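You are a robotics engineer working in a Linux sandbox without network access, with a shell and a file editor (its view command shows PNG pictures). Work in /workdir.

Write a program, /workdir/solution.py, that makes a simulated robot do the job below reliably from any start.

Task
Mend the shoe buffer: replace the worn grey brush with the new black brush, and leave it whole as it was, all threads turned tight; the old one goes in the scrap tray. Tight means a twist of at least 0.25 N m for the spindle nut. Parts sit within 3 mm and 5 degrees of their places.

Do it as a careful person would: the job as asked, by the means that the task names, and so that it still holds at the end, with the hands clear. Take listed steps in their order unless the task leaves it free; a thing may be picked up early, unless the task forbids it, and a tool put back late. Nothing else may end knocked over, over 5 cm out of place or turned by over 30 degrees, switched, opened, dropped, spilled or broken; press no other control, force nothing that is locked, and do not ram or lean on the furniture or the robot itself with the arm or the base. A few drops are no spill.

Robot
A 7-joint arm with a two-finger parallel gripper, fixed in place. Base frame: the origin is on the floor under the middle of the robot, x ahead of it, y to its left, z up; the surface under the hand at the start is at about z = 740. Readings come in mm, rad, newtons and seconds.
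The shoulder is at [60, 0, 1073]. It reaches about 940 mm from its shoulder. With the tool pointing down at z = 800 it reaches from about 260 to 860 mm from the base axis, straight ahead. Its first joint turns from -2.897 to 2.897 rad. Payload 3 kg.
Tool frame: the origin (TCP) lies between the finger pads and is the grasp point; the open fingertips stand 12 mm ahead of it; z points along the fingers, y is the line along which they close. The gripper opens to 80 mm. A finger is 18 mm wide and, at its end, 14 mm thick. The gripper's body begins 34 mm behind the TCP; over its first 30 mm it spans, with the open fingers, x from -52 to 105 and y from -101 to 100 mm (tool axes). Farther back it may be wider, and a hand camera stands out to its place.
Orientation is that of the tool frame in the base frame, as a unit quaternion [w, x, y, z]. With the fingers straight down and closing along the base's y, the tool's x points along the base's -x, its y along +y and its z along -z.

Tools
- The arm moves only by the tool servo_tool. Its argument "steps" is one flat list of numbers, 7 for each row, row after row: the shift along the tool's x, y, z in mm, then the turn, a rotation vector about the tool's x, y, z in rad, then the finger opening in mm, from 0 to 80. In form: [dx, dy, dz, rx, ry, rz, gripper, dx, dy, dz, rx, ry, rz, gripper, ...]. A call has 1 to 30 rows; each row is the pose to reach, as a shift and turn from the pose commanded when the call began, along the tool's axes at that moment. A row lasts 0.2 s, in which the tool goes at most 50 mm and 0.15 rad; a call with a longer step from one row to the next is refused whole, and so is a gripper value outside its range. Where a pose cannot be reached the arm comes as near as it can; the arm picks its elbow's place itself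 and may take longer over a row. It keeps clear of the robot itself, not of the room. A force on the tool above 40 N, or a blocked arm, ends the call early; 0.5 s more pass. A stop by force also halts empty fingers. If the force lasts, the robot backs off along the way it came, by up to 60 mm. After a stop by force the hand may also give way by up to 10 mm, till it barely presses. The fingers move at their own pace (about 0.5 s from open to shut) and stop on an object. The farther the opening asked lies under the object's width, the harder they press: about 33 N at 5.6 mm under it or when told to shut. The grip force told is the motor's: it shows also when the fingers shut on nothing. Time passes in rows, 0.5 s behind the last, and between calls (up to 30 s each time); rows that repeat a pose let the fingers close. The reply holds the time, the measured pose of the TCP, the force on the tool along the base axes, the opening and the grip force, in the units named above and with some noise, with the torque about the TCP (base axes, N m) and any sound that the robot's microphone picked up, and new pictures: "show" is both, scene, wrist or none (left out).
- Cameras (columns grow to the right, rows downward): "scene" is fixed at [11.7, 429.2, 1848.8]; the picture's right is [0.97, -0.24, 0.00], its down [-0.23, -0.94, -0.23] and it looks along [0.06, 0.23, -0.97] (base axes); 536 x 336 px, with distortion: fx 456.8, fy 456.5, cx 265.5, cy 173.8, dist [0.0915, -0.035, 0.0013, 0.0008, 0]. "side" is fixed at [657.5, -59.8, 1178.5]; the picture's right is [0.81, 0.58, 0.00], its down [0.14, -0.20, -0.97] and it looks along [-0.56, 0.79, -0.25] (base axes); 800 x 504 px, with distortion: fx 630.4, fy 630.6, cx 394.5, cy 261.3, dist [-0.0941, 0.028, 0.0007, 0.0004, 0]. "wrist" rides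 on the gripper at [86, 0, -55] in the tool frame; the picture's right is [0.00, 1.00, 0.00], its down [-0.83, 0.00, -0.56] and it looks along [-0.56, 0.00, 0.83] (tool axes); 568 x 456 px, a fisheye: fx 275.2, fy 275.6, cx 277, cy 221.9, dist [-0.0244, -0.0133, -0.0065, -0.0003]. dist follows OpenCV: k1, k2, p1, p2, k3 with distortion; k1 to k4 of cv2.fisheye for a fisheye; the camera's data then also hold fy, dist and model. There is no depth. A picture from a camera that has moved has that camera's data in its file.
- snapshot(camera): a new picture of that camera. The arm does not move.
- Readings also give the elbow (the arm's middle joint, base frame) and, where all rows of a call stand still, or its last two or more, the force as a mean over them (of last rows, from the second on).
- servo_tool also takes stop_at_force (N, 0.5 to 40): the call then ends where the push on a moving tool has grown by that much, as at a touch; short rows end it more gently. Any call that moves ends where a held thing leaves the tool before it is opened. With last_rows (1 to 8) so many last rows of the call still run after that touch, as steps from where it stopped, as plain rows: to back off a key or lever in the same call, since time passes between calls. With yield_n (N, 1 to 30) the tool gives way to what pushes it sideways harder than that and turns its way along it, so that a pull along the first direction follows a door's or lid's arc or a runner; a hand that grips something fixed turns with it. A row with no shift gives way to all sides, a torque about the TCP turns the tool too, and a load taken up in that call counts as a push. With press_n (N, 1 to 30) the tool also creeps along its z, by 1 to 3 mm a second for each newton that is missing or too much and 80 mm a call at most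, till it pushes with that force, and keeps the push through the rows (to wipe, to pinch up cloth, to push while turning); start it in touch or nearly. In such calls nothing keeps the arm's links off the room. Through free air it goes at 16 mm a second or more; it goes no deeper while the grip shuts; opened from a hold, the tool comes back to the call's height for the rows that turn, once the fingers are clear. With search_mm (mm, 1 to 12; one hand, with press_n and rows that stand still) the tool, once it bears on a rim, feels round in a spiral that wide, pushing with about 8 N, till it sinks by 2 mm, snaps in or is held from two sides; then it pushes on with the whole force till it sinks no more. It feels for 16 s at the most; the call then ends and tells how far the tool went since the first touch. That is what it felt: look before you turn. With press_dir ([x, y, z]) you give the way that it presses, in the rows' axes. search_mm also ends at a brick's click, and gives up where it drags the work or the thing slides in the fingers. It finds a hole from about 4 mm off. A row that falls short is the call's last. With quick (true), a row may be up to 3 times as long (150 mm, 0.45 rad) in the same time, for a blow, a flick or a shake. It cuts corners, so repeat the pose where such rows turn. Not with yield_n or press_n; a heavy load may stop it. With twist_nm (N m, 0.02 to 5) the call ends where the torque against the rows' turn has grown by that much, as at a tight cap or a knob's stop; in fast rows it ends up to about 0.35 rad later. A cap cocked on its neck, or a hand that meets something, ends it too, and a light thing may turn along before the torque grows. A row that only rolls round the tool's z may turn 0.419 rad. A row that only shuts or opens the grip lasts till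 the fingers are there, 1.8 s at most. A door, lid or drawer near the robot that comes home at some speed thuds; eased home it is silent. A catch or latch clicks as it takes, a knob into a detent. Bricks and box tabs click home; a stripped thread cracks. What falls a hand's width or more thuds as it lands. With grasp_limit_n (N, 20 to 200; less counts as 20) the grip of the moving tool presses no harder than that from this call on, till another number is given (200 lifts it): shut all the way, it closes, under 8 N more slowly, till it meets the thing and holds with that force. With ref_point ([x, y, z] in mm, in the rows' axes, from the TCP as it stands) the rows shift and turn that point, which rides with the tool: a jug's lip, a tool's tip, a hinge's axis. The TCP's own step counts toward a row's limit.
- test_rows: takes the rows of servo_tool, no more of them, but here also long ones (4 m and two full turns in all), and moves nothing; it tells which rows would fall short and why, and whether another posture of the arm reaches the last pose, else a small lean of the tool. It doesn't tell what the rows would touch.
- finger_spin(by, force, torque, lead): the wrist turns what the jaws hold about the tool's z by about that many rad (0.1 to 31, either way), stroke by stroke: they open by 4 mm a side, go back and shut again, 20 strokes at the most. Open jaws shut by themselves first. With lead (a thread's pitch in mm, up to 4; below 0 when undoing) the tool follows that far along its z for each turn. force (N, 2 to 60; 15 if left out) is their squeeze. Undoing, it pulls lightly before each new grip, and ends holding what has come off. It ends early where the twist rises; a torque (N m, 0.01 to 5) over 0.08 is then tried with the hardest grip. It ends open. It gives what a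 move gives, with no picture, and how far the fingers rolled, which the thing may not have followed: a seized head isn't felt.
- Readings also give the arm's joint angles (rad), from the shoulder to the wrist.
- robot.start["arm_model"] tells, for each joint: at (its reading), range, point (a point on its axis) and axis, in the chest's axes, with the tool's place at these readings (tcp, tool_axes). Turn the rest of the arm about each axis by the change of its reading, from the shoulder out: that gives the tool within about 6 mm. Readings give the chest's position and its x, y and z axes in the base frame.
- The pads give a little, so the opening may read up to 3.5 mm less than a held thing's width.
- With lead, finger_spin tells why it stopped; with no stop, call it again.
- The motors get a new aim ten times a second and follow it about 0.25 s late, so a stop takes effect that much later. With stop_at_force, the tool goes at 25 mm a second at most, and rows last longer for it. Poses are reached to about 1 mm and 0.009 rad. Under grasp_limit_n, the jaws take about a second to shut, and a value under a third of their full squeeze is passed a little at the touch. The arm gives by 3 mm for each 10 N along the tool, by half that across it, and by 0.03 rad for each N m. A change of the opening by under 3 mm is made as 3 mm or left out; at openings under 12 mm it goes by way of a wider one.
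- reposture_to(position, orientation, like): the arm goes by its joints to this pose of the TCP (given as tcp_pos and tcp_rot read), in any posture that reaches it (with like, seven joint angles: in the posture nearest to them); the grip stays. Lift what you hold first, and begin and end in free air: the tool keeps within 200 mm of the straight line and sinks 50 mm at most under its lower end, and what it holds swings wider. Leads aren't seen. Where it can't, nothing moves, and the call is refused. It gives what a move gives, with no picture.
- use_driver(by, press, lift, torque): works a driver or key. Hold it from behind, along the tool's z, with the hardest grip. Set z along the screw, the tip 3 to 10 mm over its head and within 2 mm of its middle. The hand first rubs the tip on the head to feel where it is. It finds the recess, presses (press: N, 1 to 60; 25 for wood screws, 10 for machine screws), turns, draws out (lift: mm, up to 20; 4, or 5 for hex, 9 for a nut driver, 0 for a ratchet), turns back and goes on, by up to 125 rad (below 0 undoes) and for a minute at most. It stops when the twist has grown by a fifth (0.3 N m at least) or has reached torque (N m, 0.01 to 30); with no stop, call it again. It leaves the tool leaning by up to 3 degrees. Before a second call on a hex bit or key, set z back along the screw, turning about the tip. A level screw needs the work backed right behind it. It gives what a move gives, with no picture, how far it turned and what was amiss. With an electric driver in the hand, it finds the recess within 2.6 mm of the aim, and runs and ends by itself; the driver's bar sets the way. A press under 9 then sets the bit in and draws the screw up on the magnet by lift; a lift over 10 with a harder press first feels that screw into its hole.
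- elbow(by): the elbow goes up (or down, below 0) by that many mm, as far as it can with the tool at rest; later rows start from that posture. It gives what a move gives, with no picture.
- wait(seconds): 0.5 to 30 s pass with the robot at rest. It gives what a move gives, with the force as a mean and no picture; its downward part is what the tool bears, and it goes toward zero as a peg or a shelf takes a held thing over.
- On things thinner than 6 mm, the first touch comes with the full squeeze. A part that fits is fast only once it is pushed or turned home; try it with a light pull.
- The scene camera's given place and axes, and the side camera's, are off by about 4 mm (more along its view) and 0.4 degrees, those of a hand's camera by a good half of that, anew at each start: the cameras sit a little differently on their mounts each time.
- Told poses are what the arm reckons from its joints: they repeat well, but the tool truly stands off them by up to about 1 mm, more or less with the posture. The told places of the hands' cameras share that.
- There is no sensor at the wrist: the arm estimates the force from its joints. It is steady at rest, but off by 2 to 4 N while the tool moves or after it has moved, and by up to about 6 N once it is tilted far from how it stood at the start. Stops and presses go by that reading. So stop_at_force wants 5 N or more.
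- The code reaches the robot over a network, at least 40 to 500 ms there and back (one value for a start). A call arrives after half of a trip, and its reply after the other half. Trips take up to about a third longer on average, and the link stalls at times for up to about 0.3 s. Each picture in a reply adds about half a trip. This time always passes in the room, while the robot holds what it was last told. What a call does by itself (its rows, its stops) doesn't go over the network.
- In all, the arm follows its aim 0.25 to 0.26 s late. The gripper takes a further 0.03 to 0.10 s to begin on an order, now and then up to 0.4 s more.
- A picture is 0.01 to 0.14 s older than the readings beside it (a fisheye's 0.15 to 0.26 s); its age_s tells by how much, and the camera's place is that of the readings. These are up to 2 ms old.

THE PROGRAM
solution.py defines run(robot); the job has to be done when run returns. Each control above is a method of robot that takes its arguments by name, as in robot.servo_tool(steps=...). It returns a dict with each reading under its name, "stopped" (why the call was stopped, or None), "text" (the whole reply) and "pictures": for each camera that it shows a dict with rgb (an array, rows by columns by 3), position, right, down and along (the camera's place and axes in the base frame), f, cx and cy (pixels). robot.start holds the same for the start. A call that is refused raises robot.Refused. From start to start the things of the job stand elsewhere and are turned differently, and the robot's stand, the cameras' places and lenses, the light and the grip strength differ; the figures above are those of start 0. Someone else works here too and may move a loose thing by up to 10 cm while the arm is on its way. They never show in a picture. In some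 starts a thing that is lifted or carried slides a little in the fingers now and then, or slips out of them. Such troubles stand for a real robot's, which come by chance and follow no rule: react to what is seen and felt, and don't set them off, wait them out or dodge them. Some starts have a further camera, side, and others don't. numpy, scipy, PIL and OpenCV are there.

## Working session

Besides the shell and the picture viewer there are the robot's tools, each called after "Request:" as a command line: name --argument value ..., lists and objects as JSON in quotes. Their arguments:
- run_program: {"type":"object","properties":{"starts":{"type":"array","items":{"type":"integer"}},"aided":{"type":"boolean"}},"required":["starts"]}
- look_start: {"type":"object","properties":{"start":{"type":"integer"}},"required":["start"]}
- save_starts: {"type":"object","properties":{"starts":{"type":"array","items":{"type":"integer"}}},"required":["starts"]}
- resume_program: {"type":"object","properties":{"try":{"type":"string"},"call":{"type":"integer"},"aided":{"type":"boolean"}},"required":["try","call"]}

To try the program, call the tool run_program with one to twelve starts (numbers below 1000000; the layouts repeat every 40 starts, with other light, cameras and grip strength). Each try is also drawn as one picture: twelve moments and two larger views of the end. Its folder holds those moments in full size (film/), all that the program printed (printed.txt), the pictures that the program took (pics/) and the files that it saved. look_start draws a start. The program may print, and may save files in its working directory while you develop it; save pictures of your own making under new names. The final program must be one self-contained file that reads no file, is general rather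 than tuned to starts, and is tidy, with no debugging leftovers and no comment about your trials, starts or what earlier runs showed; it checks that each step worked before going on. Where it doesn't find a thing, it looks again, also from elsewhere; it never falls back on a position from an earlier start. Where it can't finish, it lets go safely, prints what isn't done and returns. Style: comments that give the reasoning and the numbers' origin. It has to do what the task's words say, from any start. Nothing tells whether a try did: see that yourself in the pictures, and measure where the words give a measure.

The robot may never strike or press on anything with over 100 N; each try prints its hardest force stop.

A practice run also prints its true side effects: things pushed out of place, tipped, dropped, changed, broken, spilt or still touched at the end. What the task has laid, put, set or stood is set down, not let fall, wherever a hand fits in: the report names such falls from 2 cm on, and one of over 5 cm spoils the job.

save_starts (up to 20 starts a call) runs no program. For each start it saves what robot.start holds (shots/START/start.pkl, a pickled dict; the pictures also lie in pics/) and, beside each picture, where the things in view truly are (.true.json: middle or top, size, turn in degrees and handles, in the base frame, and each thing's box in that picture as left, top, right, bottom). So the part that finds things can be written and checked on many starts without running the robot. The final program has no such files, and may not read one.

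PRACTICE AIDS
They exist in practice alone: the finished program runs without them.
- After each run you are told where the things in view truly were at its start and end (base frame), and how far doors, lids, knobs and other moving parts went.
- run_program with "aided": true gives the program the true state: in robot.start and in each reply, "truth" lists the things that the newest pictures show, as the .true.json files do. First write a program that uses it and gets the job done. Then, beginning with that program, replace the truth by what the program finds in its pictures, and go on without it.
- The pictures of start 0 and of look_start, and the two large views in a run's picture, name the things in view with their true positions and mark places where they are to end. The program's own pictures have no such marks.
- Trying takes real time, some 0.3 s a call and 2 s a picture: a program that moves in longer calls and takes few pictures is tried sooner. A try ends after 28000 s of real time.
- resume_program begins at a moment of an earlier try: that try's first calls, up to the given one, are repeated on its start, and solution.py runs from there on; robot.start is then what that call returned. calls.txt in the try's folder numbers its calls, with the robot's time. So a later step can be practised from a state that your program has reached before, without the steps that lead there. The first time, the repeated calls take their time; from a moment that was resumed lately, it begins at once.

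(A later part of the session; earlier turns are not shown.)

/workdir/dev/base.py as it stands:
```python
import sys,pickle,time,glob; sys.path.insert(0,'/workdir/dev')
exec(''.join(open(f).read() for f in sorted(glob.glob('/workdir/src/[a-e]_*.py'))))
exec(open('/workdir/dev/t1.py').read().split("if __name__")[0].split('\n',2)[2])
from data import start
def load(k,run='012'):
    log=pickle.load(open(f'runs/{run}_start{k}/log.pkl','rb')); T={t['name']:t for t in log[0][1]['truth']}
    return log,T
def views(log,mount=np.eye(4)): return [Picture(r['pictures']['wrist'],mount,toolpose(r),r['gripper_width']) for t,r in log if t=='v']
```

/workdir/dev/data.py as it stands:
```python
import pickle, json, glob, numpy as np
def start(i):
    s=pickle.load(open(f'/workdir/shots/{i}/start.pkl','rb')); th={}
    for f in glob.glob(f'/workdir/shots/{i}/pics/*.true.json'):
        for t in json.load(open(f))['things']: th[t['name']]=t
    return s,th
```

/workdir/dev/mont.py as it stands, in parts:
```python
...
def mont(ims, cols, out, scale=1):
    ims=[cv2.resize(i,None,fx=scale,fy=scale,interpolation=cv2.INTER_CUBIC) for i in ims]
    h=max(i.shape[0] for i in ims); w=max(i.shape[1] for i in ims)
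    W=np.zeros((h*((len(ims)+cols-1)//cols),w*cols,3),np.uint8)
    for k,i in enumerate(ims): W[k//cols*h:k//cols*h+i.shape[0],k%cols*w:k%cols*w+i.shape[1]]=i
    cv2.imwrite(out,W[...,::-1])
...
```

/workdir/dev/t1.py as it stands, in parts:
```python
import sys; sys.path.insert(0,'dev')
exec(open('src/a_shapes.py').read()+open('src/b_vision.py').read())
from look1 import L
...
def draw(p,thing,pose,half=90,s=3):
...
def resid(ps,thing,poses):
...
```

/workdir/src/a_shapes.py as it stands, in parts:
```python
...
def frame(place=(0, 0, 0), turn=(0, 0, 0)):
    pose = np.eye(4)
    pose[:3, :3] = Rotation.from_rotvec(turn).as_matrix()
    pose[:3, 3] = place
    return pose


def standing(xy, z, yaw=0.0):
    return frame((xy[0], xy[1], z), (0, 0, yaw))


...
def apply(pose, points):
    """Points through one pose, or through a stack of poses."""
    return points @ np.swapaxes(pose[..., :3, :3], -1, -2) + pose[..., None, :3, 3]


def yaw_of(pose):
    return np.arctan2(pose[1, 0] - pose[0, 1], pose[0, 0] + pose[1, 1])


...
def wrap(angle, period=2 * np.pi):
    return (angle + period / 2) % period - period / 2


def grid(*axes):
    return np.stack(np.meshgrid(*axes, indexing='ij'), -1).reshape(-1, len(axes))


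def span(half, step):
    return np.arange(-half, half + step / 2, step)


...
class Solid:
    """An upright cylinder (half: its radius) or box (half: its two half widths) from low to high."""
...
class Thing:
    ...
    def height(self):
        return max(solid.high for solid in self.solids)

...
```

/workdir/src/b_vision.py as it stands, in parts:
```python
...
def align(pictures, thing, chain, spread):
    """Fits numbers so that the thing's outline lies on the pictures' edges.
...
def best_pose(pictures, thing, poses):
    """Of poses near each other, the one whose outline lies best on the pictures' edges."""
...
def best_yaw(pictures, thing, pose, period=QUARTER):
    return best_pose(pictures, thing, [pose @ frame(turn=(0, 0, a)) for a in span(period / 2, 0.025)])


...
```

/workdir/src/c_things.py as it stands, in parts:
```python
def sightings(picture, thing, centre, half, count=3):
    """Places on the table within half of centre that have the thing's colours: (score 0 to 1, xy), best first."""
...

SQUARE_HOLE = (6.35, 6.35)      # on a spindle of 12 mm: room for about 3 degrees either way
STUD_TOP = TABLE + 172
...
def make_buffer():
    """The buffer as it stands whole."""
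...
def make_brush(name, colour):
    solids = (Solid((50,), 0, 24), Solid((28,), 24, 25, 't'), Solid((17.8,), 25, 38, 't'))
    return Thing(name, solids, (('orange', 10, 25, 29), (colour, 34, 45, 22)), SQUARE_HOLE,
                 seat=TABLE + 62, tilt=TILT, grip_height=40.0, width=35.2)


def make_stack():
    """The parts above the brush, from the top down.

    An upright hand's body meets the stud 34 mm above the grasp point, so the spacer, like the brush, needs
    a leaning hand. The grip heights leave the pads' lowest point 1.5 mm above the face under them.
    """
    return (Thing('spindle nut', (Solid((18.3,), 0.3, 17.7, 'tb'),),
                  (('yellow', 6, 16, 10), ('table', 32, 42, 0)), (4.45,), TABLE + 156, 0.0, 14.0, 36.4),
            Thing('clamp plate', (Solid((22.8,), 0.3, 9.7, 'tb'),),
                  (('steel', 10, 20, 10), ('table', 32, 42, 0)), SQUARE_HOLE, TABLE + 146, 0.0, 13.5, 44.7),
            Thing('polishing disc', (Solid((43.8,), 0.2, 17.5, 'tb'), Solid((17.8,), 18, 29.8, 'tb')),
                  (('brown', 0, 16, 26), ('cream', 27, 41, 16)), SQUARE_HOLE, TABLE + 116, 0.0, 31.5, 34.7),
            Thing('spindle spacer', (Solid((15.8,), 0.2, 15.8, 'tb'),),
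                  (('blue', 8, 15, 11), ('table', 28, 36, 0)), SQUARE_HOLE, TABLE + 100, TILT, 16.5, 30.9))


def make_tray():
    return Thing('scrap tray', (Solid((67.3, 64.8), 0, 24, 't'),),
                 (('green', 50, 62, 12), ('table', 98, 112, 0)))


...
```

View /workdir/view/m.png

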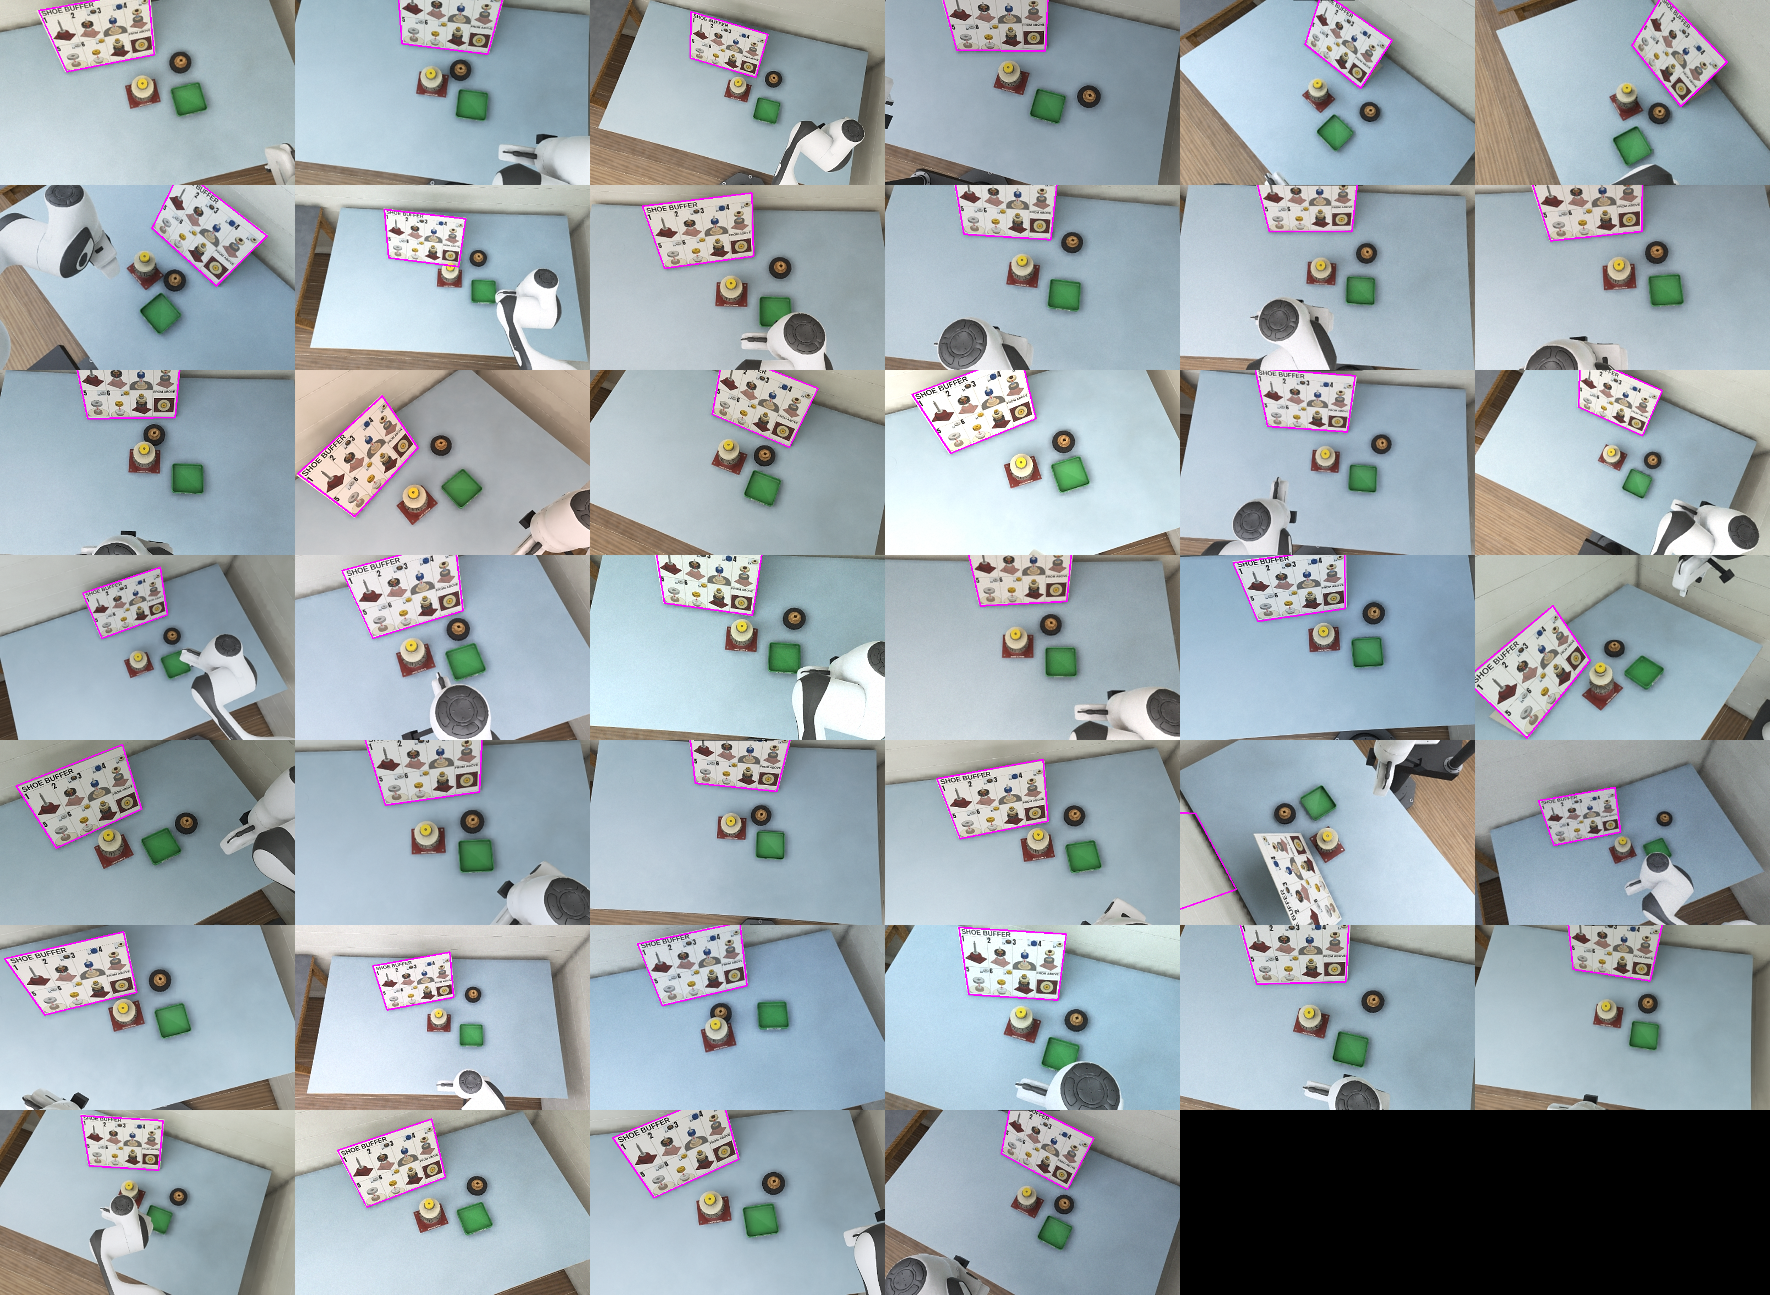

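```bash
cd /workdir; df -h . | tail -1; ls runs/012_start0 runs/012_start0/pics; du -sh runs/012_start0; cat runs/012_start0/calls.txt | head -5 | cut -c1-200; cat > dev/t6.py <<'EOF'
exec(open('dev/base.py').read())
def calibrate(ps,B,pose):
    eye=[inv(p.pose) for p in ps]; mount=np.eye(4)
    for it in range(3):
        def chain(n): 
            P=pose@frame(n[:3],(0,0,n[3])); m=inv(mount@frame(n[4:7],n[7:]))
            return [m@e@P for e in eye]
        x,share=align(ps,B,chain,[5,5,1,.03,3,3,3,.006,.006,.006])
        pose=pose@frame(x[:3],(0,0,x[3])); mount=mount@frame(x[4:7],x[7:])
    return pose,mount,share
if __name__=='__main__':
  B=make_buffer()
  for k in (0,5,12,13,15,20):
    log,T=load(k); n=T['spindle nut']; P0=standing(n['centre'],740,np.radians(n['yaw']))
    for sel in (range(9),range(7),(0,2,3,4,5)):
        ps=views(log); pose,mount,share=calibrate([ps[i] for i in sel],B,P0)
        print(k,'share %.2f'%share,'err',pose[:3,3]-[*n['centre'][:2],740],'yaw %.2f'%(np.degrees(yaw_of(pose))-n['yaw']),'mount',mount[:3,3],np.degrees(Rotation.from_matrix(mount[:3,:3]).as_rotvec()))
    ps=views(log,mount); top=np.array([[0,0,165.]])
    print(np.array([(apply(fit(p,B,pose,[2,2,2,.001,.001,.01])[0],top)-apply(pose,top))[0] for p in ps]).T)
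EOF
python dev/t6.py
```

```text
/dev/vda        252G  2.0G   80G   3% /
runs/012_start0:
calls.txt
film
film.png
log.pkl
pics
printed.txt
solution.py

runs/012_start0/pics:
000_scene.json
000_scene.png
000_side.json
000_side.png
000_wrist.json
000_wrist.png
001_scene.json
001_scene.png
001_wrist.json
001_wrist.png
002_wrist.json
002_wrist.png
003_wrist.json
003_wrist.png
005_wrist.json
005_wrist.png
006_wrist.json
006_wrist.png
008_wrist.json
008_wrist.png
009_wrist.json
009_wrist.png
011_wrist.json
011_wrist.png
012_wrist.json
012_wrist.png
019_scene.json
019_scene.png
19M	runs/012_start0
1 3.8 s servo_tool
2 7.5 s servo_tool
3 9.1 s servo_tool
4 12.7 s servo_tool
5 16.4 s servo_tool
0 share 0.84 err [ 1.33  0.27 -0.14] yaw -0.11 mount [-0.84  1.43 -2.28] [ 0.13  0.16 -0.14]
0 share 0.82 err [ 1.33  0.28 -0.23] yaw -0.23 mount [-0.57  1.34 -2.24] [ 0.12  0.06 -0.02]
0 share 0.81 err [ 1.35  0.37 -0.25] yaw -0.28 mount [-0.51  1.28 -2.35] [0.08 0.04 0.01]
[[-0.02 -0.19 -0.03 -0.07 -0.   -0.06  0.02 -0.27  0.01]
 [-0.3  -0.09  0.03 -0.04  0.05 -0.13 -0.33  0.   -0.12]
 [ 0.61  0.4   0.04  0.21 -0.15 -0.06  0.38  0.32  0.26]]
5 share 0.86 err [-0.45 -0.64  0.61] yaw 0.12 mount [-0.92  2.47 -5.4 ] [-0.03 -0.05  0.02]
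5 share 0.84 err [-0.44 -0.64 -0.25] yaw 0.15 mount [-0.89  1.93 -4.64] [-0.05 -0.05 -0.01]
5 share 0.84 err [-0.37 -0.62 -0.42] yaw 0.18 mount [-0.81  1.78 -4.61] [-0.08 -0.07 -0.04]
[[-0.17 -0.21 -0.05  0.24  0.09 -0.08 -0.29  0.36  0.66]
 [ 0.01  0.24  0.17 -0.09  0.03 -0.16 -0.22 -0.05 -0.34]
 [-0.12  0.6  -0.12 -0.03  0.1  -0.01  0.06  1.36 -0.36]]
12 share 0.86 err [-0.71  0.02 -0.56] yaw 0.07 mount [3.1  1.67 2.21] [-0.17  0.1  -0.13]
12 share 0.84 err [-0.71  0.02 -0.01] yaw -0.07 mount [3.29 2.07 1.8 ] [-0.14  0.03 -0.04]
12 share 0.84 err [-0.74  0.02  0.08] yaw -0.07 mount [3.3  2.24 1.69] [-0.1   0.02 -0.02]
[[-0.08 -0.1  -0.18  0.02 -0.05  0.06  0.3  -0.26 -0.51]
 [ 0.09  0.06  0.07 -0.09 -0.06 -0.18  0.1   0.18  0.06]
 [ 0.75  0.38  0.01 -0.01  0.32 -0.24  0.2   0.23 -0.51]]
13 share 0.85 err [-0.91  1.7  -0.67] yaw -0.01 mount [-0.87 -1.38  2.18] [-0.18 -0.07 -0.13]
13 share 0.83 err [-0.89  1.71 -0.  ] yaw -0.07 mount [-0.69 -1.04  1.59] [-0.19 -0.13 -0.09]
13 share 0.84 err [-0.87  1.72  0.03] yaw -0.06 mount [-0.67 -1.07  1.51] [-0.21 -0.13 -0.08]
[[-0.28 -0.02  0.01  0.06 -0.11  0.15  0.04 -0.38 -0.66]
 [-0.06 -0.01 -0.15  0.04 -0.01  0.11 -0.03  0.2   0.03]
 [ 0.21  0.06 -0.05 -0.01  0.03 -0.02  0.3   0.24 -0.05]]
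15 share 0.86 err [-0.9   0.64 -1.12] yaw 0.04 mount [ 2.46 -1.09 -2.65] [-0.09  0.    0.01]
15 share 0.85 err [-0.9   0.64 -0.42] yaw 0.06 mount [ 2.39 -0.74 -3.26] [-0.1   0.03 -0.02]
15 share 0.84 err [-0.89  0.6  -0.31] yaw 0.14 mount [ 2.43 -0.68 -3.32] [-0.1  -0.01 -0.04]
[[-0.   -0.28 -0.09 -0.05  0.09  0.1   0.13 -0.16 -0.27]
 [ 0.17  0.16  0.   -0.04  0.12 -0.28  0.09  0.55  0.57]
 [ 0.29 -0.13 -0.01 -0.05  0.01  0.01 -0.01  0.39 -0.35]]
20 share 0.86 err [ 0.68  1.11 -0.04] yaw -0.04 mount [ 1.3  -0.64  4.51] [-0.34 -0.16 -0.18]
20 share 0.84 err [0.69 1.12 0.51] yaw -0.15 mount [ 1.56 -0.44  4.01] [-0.38 -0.25 -0.1 ]
20 share 0.83 err [0.73 1.07 0.48] yaw -0.08 mount [ 1.55 -0.58  4.  ] [-0.42 -0.26 -0.14]
[[-0.24 -0.21  0.08 -0.    0.06  0.08 -0.09 -0.53 -0.34]
 [ 0.08 -0.13 -0.45  0.07 -0.04 -0.04  0.21  0.28  0.09]
 [-0.08 -0.28 -0.15 -0.04  0.19 -0.29 -0.22  0.32 -0.22]]
```

```bash
cd /workdir; cat >> src/c_things.py <<'EOF'
def locate(picture, thing, centre, half, floor=TABLE):
    """The pose of a loose thing that stands within half of centre, or None."""
    for score, xy in sightings(picture, thing, centre, half):
        if score < 0.5:
            break
        pose = standing(xy, floor)
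        # Colours place it to about 10 mm; the outline does the rest.
        for reach, step in ((12, 1.5), (3, 0.75)):
            shifts = grid(span(reach, step), span(reach, step), [0])
            pose = best_pose([picture], thing, [frame(shift) @ pose for shift in shifts])
            pose = best_yaw([picture], thing, pose)
        pose, share = fit(picture, thing, pose, (2, 2, 0.5, 0.003, 0.003, 0.1))
        if share > 0.5:
            return pose
    return None


def locate_held(picture, thing, expected):
    """The pose of the part in the fingers, or None.

    The pads keep it in the middle between them, so it can only have slid along them, swung about the
    line between them, or rolled about its own axis.
    """
    tool = picture.tool
    fits = []
    for shift, swing in ((2, 0.0), (12, 0.45)):
        slides = grid(span(shift, 1), span(shift, 1), span(swing, 0.075))
        slid = np.tile(np.eye(4), (len(slides), 1, 1))
        slid[:, :3, :3] = Rotation.from_euler('y', slides[:, 2:]).as_matrix()
        slid[:, 0, 3], slid[:, 2, 3] = slides[:, 0], slides[:, 1]
        pose = best_pose([picture], thing, tool @ slid @ inv(tool) @ expected)
        pose = best_yaw([picture], thing, pose)
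        fits.append(fit(picture, thing, pose, (2, 2, 1, 0.03, 0.03, 0.1)))
    # The far search has more ways to match by chance, so it must be clearly better.
    pose, share = fits[fits[1][1] > fits[0][1] + 0.08]
    return pose if share > 0.5 else None


EOF
cat > dev/t7.py <<'EOF'
exec(open('dev/t6.py').read().split("if __name__")[0])
B=make_buffer(); P0=standing((640,230),740,-QUARTER)
pose,mount,share=calibrate([pic('003',t) for t in ('over','over2','over3','at','after spin')],B,P0); print(pose[:3,3],mount[:3,3],share)
nut,plate,disc,spacer=make_stack(); old=make_brush('worn grey brush','grey'); new=make_brush('black brush','black'); tray=make_tray()
ims=[]
def truth(run,tag,name,k=0):
    r=[r for t,r in L(run) if t==tag and 'wrist' in r.get('pictures',{})][k]
    t=[t for t in r['truth'] if t['name']==name][0]; return t
for run,tag,th in (('006','off nut',nut),('006','off plate',plate),('006','off disc',disc),('008','off',spacer),('008','at brush',new),('003','over',new),('003','over',tray),('006','off disc',nut),('006','off disc',plate),('008','over',spacer)):
    p=pic(run,tag,0,mount); t=truth(run,tag,th.name if th is not tray else 'scrap'); c=np.array((t.get('centre') or t['top'])[:2]); t0=time.time()
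    print(tag,th.name,[(round(float(s),2),(x-c).round()) for s,x in sightings(p,th,c+7,130)])
    P=locate(p,th,c+7,130)
    if P is None: print('   none'); continue
    print('   ',P[:3,3]-[*c,740],'yaw %.1f'%wrap(np.degrees(yaw_of(P))-t['yaw'],90),'share %.2f'%fit(p,th,P,[.1,.1,.1,.001,.001,.001])[1],'%.1fs'%(time.time()-t0)); resid([p],th,[P]); ims.append(draw(p,th,P,70,3))
for run,tag,th in (('006','lift nut',nut),('006','lift plate',plate),('006','above plate',plate),('006','lift disc',disc),('008','lift spacer',spacer),('008','lift brush',old)):
    p=pic(run,tag,0,mount); t=truth(run,tag,th.name); c=np.array(t['centre']); t0=time.time()
    E=standing(p.tool[:3,3]+2*(th.tilt>0)*p.tool[:3,2]/.707,p.tool[2,3]-th.grip_height,np.radians(t['yaw']))
    P=locate_held(p,th,E)
    if P is None: print(tag,'   none'); P=E
    print(tag,apply(P,np.array([[0,0,th.height/2]]))[0]-c,'yaw %.1f'%wrap(np.degrees(yaw_of(P))-t['yaw'],90),'lean',np.degrees(P[:2,2]),t['tilt'],'in tool',(inv(p.tool)@P)[:3,3],'share %.2f'%fit(p,th,P,[.1,.1,.1,.001,.001,.001])[1],'%.1fs'%(time.time()-t0)); resid([p],th,[P]); ims.append(draw(p,th,P,105,2))
mont(ims,4,'view/m.png')
EOF
python dev/t7.py | sed 's/np.float64//g'
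```

```text
[639.98 230.23 739.7 ] [-1.24 -0.2  -3.29] 0.8350622406639004
off nut spindle nut [(1.0, array([6., 0.])), (0.14, array([-33.,   9.])), (0.0, array([ 3., 57.]))]
    [ 0.14  0.49 -0.  ] yaw 23.0 share 0.78 0.2s
    ((0.3), (18.3)) 20 dr,dz [-0.19 -0.34] mad 1.28
    ((17.7), 'hole') 24 dr,dz [-0.19 -0.14] mad 0.11
    ((17.7), (18.3)) 63 dr,dz [0.05 0.05] mad 0.4
off plate clamp plate [(1.0, array([3., 0.])), (0.25, array([-36.,   9.])), (0.23, array([  9., 105.]))]
    [ 0.6  -0.06  0.02] yaw 0.6 share 0.96 0.2s
    ((0.3), (22.8)) 28 dr,dz [-0.02 -0.08] mad 0.3
    ((9.7), 'hole') 48 dr,dz [-0.15  0.55] mad 0.1
    ((9.7), (22.8)) 64 dr,dz [ 0.14 -0.3 ] mad 0.22
off disc polishing disc [(0.93, array([3., 0.])), (0.05, array([  69., -123.])), (0.0, array([48., 42.]))]
    [ 0.76  0.01 -0.24] yaw -1.1 share 0.93 0.2s
    ((0.2), (43.8)) 24 dr,dz [-0.04  0.02] mad 0.13
    ((17.5), (43.8)) 64 dr,dz [ 0.17 -0.21] mad 0.11
    ((18.0), (17.8)) 30 dr,dz [-0.09  0.1 ] mad 0.06
    ((29.8), 'hole') 48 dr,dz [-0.22  0.23] mad 0.23
    ((29.8), (17.8)) 63 dr,dz [ 0.13 -0.62] mad 0.18
off spindle spacer [(0.96, array([0., 0.])), (0.0, array([ -3., -66.])), (0.0, array([  0., 102.]))]
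    [-0.48  1.32 -0.05] yaw -1.1 share 0.89 0.2s
    ((0.2), (15.8)) 18 dr,dz [-0.14  0.01] mad 0.26
    ((15.8), 'hole') 48 dr,dz [-0.23  0.07] mad 0.37
    ((15.8), (15.8)) 64 dr,dz [ 0.09 -0.29] mad 0.19
at brush black brush [(1.0, array([0., 0.])), (0.45, array([-90., 111.])), (0.3, array([-108.,   75.]))]
    [-0.68  0.93 -0.1 ] yaw -0.6 share 0.96 0.2s
    ((25.0), (28.0)) 56 dr,dz [-0.2  -0.67] mad 0.26
    ((38.0), 'hole') 48 dr,dz [-0.21  0.39] mad 0.11
    ((38.0), (17.8)) 63 dr,dz [ 0.05 -0.04] mad 0.14
over black brush [(1.0, array([0., 0.])), (0.26, array([-36.,  18.])), (0.24, array([ 9., 39.]))]
    [ 0.01  0.94 -0.04] yaw -2.6 share 0.91 0.2s
    ((25.0), (28.0)) 64 dr,dz [-0.04 -0.61] mad 0.17
    ((38.0), 'hole') 48 dr,dz [-0.28  0.44] mad 0.11
    ((38.0), (17.8)) 64 dr,dz [-0.16  0.2 ] mad 0.4
over scrap tray [(1.0, array([ 3., -6.])), (0.73, array([-33.,  12.])), (0.69, array([42.,  3.]))]
    [-5.11  1.76 -0.05] yaw -0.1 share 0.82 0.2s
    ((24.0), 'box', 'x') 12 dr,dz [-0.08  0.  ] mad 0.08
    ((24.0), 'box', 'y') 22 dr,dz [-0.24 -0.13] mad 0.19
off disc spindle nut [(1.0, array([ 3., -6.])), (0.25, array([-6., 33.])), (0.0, array([ 12., -48.]))]
    [0.58 1.3  0.04] yaw 10.1 share 0.83 0.2s
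    ((0.3), (18.3)) 31 dr,dz [ 0.49 -0.18] mad 0.89
    ((17.7), 'hole') 24 dr,dz [-0.22 -0.01] mad 0.12
    ((17.7), (18.3)) 64 dr,dz [-0.04  0.11] mad 0.31
off disc clamp plate [(0.88, array([0., 0.])), (0.42, array([ 54., 135.])), (0.24, array([108., -72.]))]
    [0.36 1.56 0.14] yaw 0.1 share 0.81 0.2s
    ((0.3), (22.8)) 27 dr,dz [ 0.37 -0.01] mad 1.33
    ((9.7), 'hole') 48 dr,dz [-0.18  0.29] mad 0.08
    ((9.7), (22.8)) 63 dr,dz [ 0.07 -0.3 ] mad 0.33
over spindle spacer [(0.98, array([0., 0.])), (0.0, array([  3., 135.])), (0.0, array([ -6., -66.]))]
    [-0.05  0.29 -0.09] yaw -1.1 share 0.99 0.2s
    ((0.2), (15.8)) 33 dr,dz [-0.24 -0.  ] mad 0.1
    ((15.8), 'hole') 48 dr,dz [-0.47  0.06] mad 0.09
    ((15.8), (15.8)) 64 dr,dz [-0.2  -0.21] mad 0.1Traceback (most recent call last):
  File "/workdir/dev/t7.py", line 18, in <module>
    P=locate_held(p,th,E)
  File "<string>", line 450, in locate_held
TypeError: list indices must be integers or slices, not numpy.bool
```

View /workdir/view/m.png

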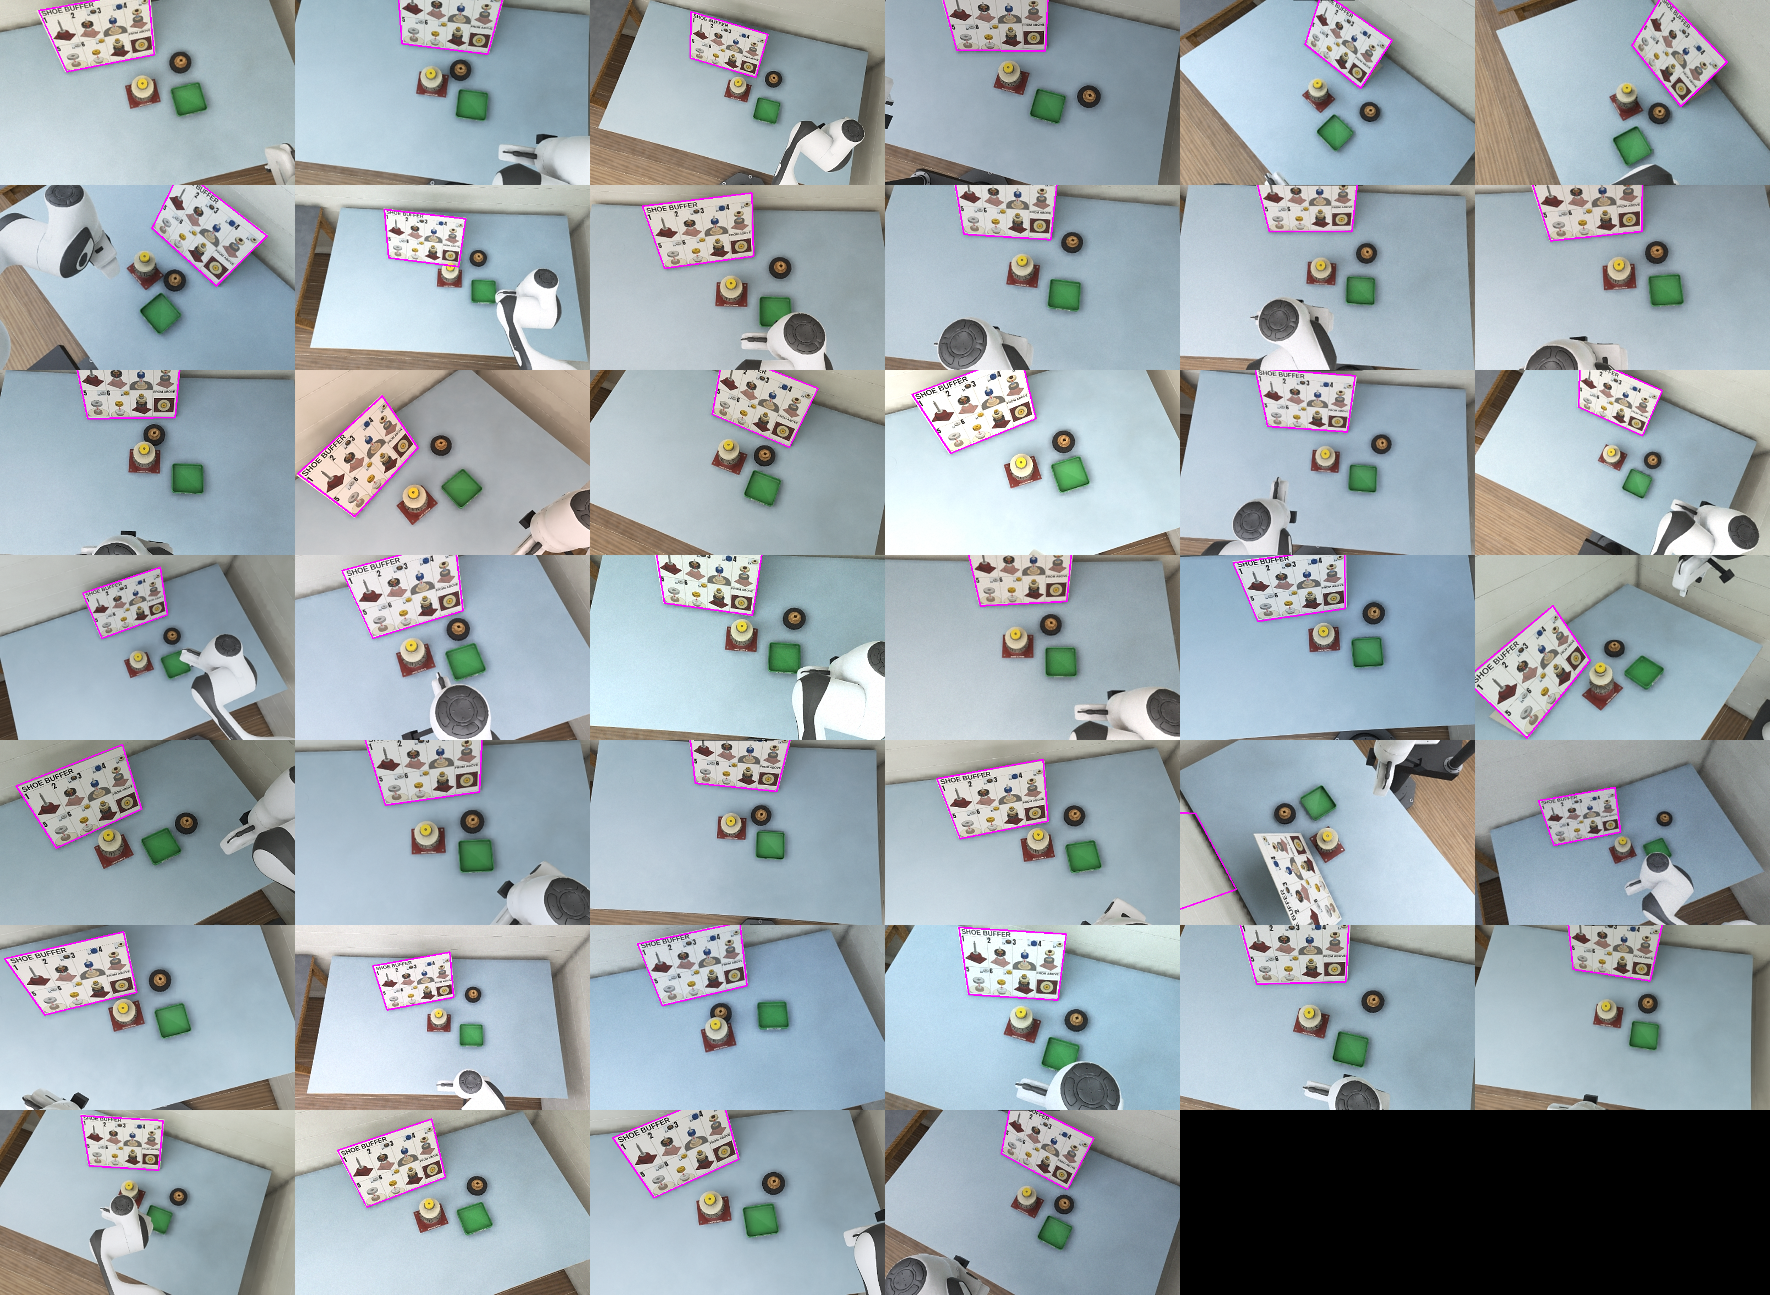

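```bash
cd /workdir; python - <<'EOF'
import re
s=open('src/c_things.py').read()
s=s.replace("pose, share = fits[fits[1][1] > fits[0][1] + 0.08]","pose, share = fits[1] if fits[1][1] > fits[0][1] + 0.08 else fits[0]")
s=s.replace("SQUARE_HOLE = (6.35, 6.35)      # on a spindle of 12 mm: room for about 3 degrees either way","SQUARE_HOLE = (6.2, 6.2)        # on a spindle of 12 mm: room for about 2 degrees either way")
s=s.replace("Solid((28,), 24, 25, 't'), Solid((17.8,), 25, 38, 't')","Solid((27.9,), 22, 24, 't'), Solid((17.8,), 24, 37.7, 't')").replace("Solid((50,), 0, 24)","Solid((50,), 0, 22)")
s=s.replace("Solid((22.8,), 0.3, 9.7, 'tb')","Solid((22.9,), 0.3, 9.55, 'tb')").replace("Solid((43.8,), 0.2, 17.5, 'tb'), Solid((17.8,), 18, 29.8, 'tb')","Solid((43.9,), 0.2, 17.4, 'tb'), Solid((17.8,), 18, 29.55, 'tb')").replace("Solid((15.8,), 0.2, 15.8, 'tb')","Solid((15.8,), 0.2, 15.6, 'tb')").replace("(4.45,)","(4.35,)")
open('src/c_things.py','w').write(s)
s=open('src/a_shapes.py').read()
s=s.replace("        return max(solid.high for solid in self.solids)","        return np.ceil(max(solid.high for solid in self.solids))")
open('src/a_shapes.py','w').write(s)
EOF
python dev/t7.py | sed 's/np.float64//g'
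```

```text
[640.02 230.24 739.7 ] [-1.26 -0.16 -3.34] 0.8174273858921162
off nut spindle nut [(1.0, array([6., 0.])), (0.14, array([-33.,   9.])), (0.0, array([12., 60.]))]
    [-0.02  0.47  0.03] yaw 40.2 share 0.76 0.2s
    ((0.3), (18.3)) 22 dr,dz [-0.19 -0.36] mad 1.41
    ((17.7), (18.3)) 63 dr,dz [0.02 0.25] mad 0.4
    ((18.0), 'hole') 24 dr,dz [-0.09 -0.23] mad 0.1
off plate clamp plate [(1.0, array([3., 0.])), (0.25, array([-36.,   9.])), (0.23, array([  9., 105.]))]
    [ 0.67 -0.08  0.07] yaw 0.4 share 0.96 0.2s
    ((0.3), (22.9)) 28 dr,dz [-0.07 -0.08] mad 0.26
    ((10.0), 'hole') 48 dr,dz [-0.01  0.21] mad 0.07
    ((9.6), (22.9)) 64 dr,dz [ 0.06 -0.25] mad 0.22
off disc polishing disc [(0.93, array([3., 0.])), (0.05, array([  69., -123.])), (0.0, array([60., 30.]))]
    [ 0.82  0.01 -0.28] yaw -0.1 share 0.95 0.2s
    ((0.2), (43.9)) 22 dr,dz [-0.13  0.  ] mad 0.16
    ((17.4), (43.9)) 64 dr,dz [ 0.09 -0.13] mad 0.13
    ((18.0), (17.8)) 30 dr,dz [-0.08  0.14] mad 0.11
    ((29.6), (17.8)) 64 dr,dz [ 0.15 -0.36] mad 0.2
    ((30.0), 'hole') 48 dr,dz [-0.05  0.08] mad 0.21
off spindle spacer [(0.96, array([0., 0.])), (0.0, array([ 0., 48.])), (0.0, array([  0., -66.]))]
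    [-0.48  1.37  0.06] yaw -0.7 share 0.95 0.2s
    ((0.2), (15.8)) 18 dr,dz [-0.16  0.01] mad 0.28
    ((15.6), (15.8)) 64 dr,dz [ 0.09 -0.2 ] mad 0.19
    ((16.0), 'hole') 48 dr,dz [-0.08  0.05] mad 0.44
at brush black brush [(1.0, array([0., 0.])), (0.45, array([-90., 111.])), (0.3, array([-108.,   75.]))]
    [-0.61  0.81  0.02] yaw -0.4 share 0.99 0.2s
    ((24.0), (27.9)) 54 dr,dz [-0.05 -0.27] mad 0.2
    ((37.7), (17.8)) 63 dr,dz [ 0.07 -0.03] mad 0.14
    ((38.0), 'hole') 48 dr,dz [-0.04  0.16] mad 0.06
over black brush [(1.0, array([0., 0.])), (0.26, array([-36.,  18.])), (0.24, array([ 9., 39.]))]
    [0.26 0.83 0.01] yaw -0.3 share 0.94 0.2s
    ((24.0), (27.9)) 64 dr,dz [ 0.16 -0.4 ] mad 0.14
    ((37.7), (17.8)) 64 dr,dz [-0.02  0.27] mad 0.43
    ((38.0), 'hole') 48 dr,dz [-0.12  0.18] mad 0.06
over scrap tray [(1.0, array([ 3., -6.])), (0.73, array([-33.,  12.])), (0.69, array([42.,  3.]))]
    [-5.19  1.77 -0.05] yaw -0.1 share 0.82 0.2s
    ((24.0), 'box', 'x') 12 dr,dz [-0.01  0.  ] mad 0.05
    ((24.0), 'box', 'y') 22 dr,dz [-0.22 -0.13] mad 0.21
off disc spindle nut [(1.0, array([ 3., -6.])), (0.25, array([-6., 33.])), (0.0, array([  0., 132.]))]
    [0.55 1.35 0.06] yaw 11.5 share 0.82 0.2s
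    ((0.3), (18.3)) 31 dr,dz [ 0.42 -0.2 ] mad 0.91
    ((17.7), (18.3)) 64 dr,dz [-0.04  0.21] mad 0.25
    ((18.0), 'hole') 24 dr,dz [-0.13 -0.17] mad 0.1
off disc clamp plate [(0.88, array([0., 0.])), (0.42, array([ 54., 135.])), (0.23, array([108., -72.]))]
    [0.36 1.55 0.06] yaw -0.3 share 0.80 0.2s
    ((0.3), (22.9)) 28 dr,dz [0.67 0.03] mad 0.91
    ((10.0), 'hole') 48 dr,dz [-0.01  0.11] mad 0.07
    ((9.6), (22.9)) 63 dr,dz [-0.03 -0.13] mad 0.34
over spindle spacer [(0.98, array([0., 0.])), (0.0, array([ -3., -66.])), (0.0, array([ -3., 126.]))]
    [-0.07  0.34 -0.08] yaw -1.1 share 0.99 0.2s
    ((0.2), (15.8)) 33 dr,dz [-0.24 -0.01] mad 0.1
    ((15.6), (15.8)) 64 dr,dz [-0.18 -0.12] mad 0.11
    ((16.0), 'hole') 48 dr,dz [-0.31 -0.07] mad 0.06
lift nut [-0.36 -0.73 -0.61] yaw -6.3 lean [-0.54 -0.69] 0 in tool [-0.05 -1.56 16.3 ] share 0.60 0.4s
    ((0.3), (18.3)) 16 dr,dz [-0.19 -0.17] mad 0.69
    ((17.7), (18.3)) 41 dr,dz [-0.03  0.02] mad 0.47
    ((18.0), 'hole') 24 dr,dz [ 0.39 -0.32] mad 0.54
lift plate [ 0.55  0.39 -0.92] yaw -1.1 lean [-0.77 -0.05] 0 in tool [-1.31  0.79 14.12] share 0.95 0.4s
    ((0.3), (22.9)) 24 dr,dz [0.07 0.23] mad 0.17
    ((10.0), 'hole') 48 dr,dz [0.02 0.05] mad 0.2
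    ((9.6), (22.9)) 43 dr,dz [ 0.08 -0.07] mad 0.13
above plate [ 0.44  0.51 -0.49] yaw -0.4 lean [-0.62 -0.21] 0 in tool [-1.19  0.73 13.79] share 0.98 0.3s
    ((0.3), (22.9)) 25 dr,dz [0.02 0.16] mad 0.13
    ((10.0), 'hole') 48 dr,dz [0.03 0.02] mad 0.3
    ((9.6), (22.9)) 44 dr,dz [ 0.12 -0.08] mad 0.13
lift disc [ 0.34 -0.13 -0.4 ] yaw -0.9 lean [-0.1  -0.11] 0 in tool [-0.93  0.9  31.4 ] share 0.85 0.7s
    ((0.2), (43.9)) 23 dr,dz [0.05 0.08] mad 0.08
    ((17.4), (43.9)) 42 dr,dz [ 0.12 -0.08] mad 0.14
    ((18.0), (17.8)) 24 dr,dz [-0.08  0.18] mad 0.1
    ((29.6), (17.8)) 38 dr,dz [-0.47  0.27] mad 0.1
    ((30.0), 'hole') 48 dr,dz [ 0.03 -0.06] mad 0.08
lift spacer [0.04 0.27 0.15] yaw -0.7 lean [0.31 0.12] 0 in tool [-11.17  -0.79  12.65] share 0.90 0.3s
    ((0.2), (15.8)) 15 dr,dz [-0.02  0.  ] mad 0.24
    ((15.6), (15.8)) 43 dr,dz [ 0.04 -0.15] mad 0.09
    ((16.0), 'hole') 48 dr,dz [0.07 0.33] mad 0.2
lift brush [-0.04  0.49  0.33] yaw -0.8 lean [ 0.52 -0.3 ] 0 in tool [-27.61  -0.99  29.76] share 0.94 0.5s
    ((24.0), (27.9)) 36 dr,dz [0.02 0.  ] mad 0.37
    ((37.7), (17.8)) 45 dr,dz [ 0.05 -0.15] mad 0.3
    ((38.0), 'hole') 48 dr,dz [0.07 0.25] mad 0.14
```

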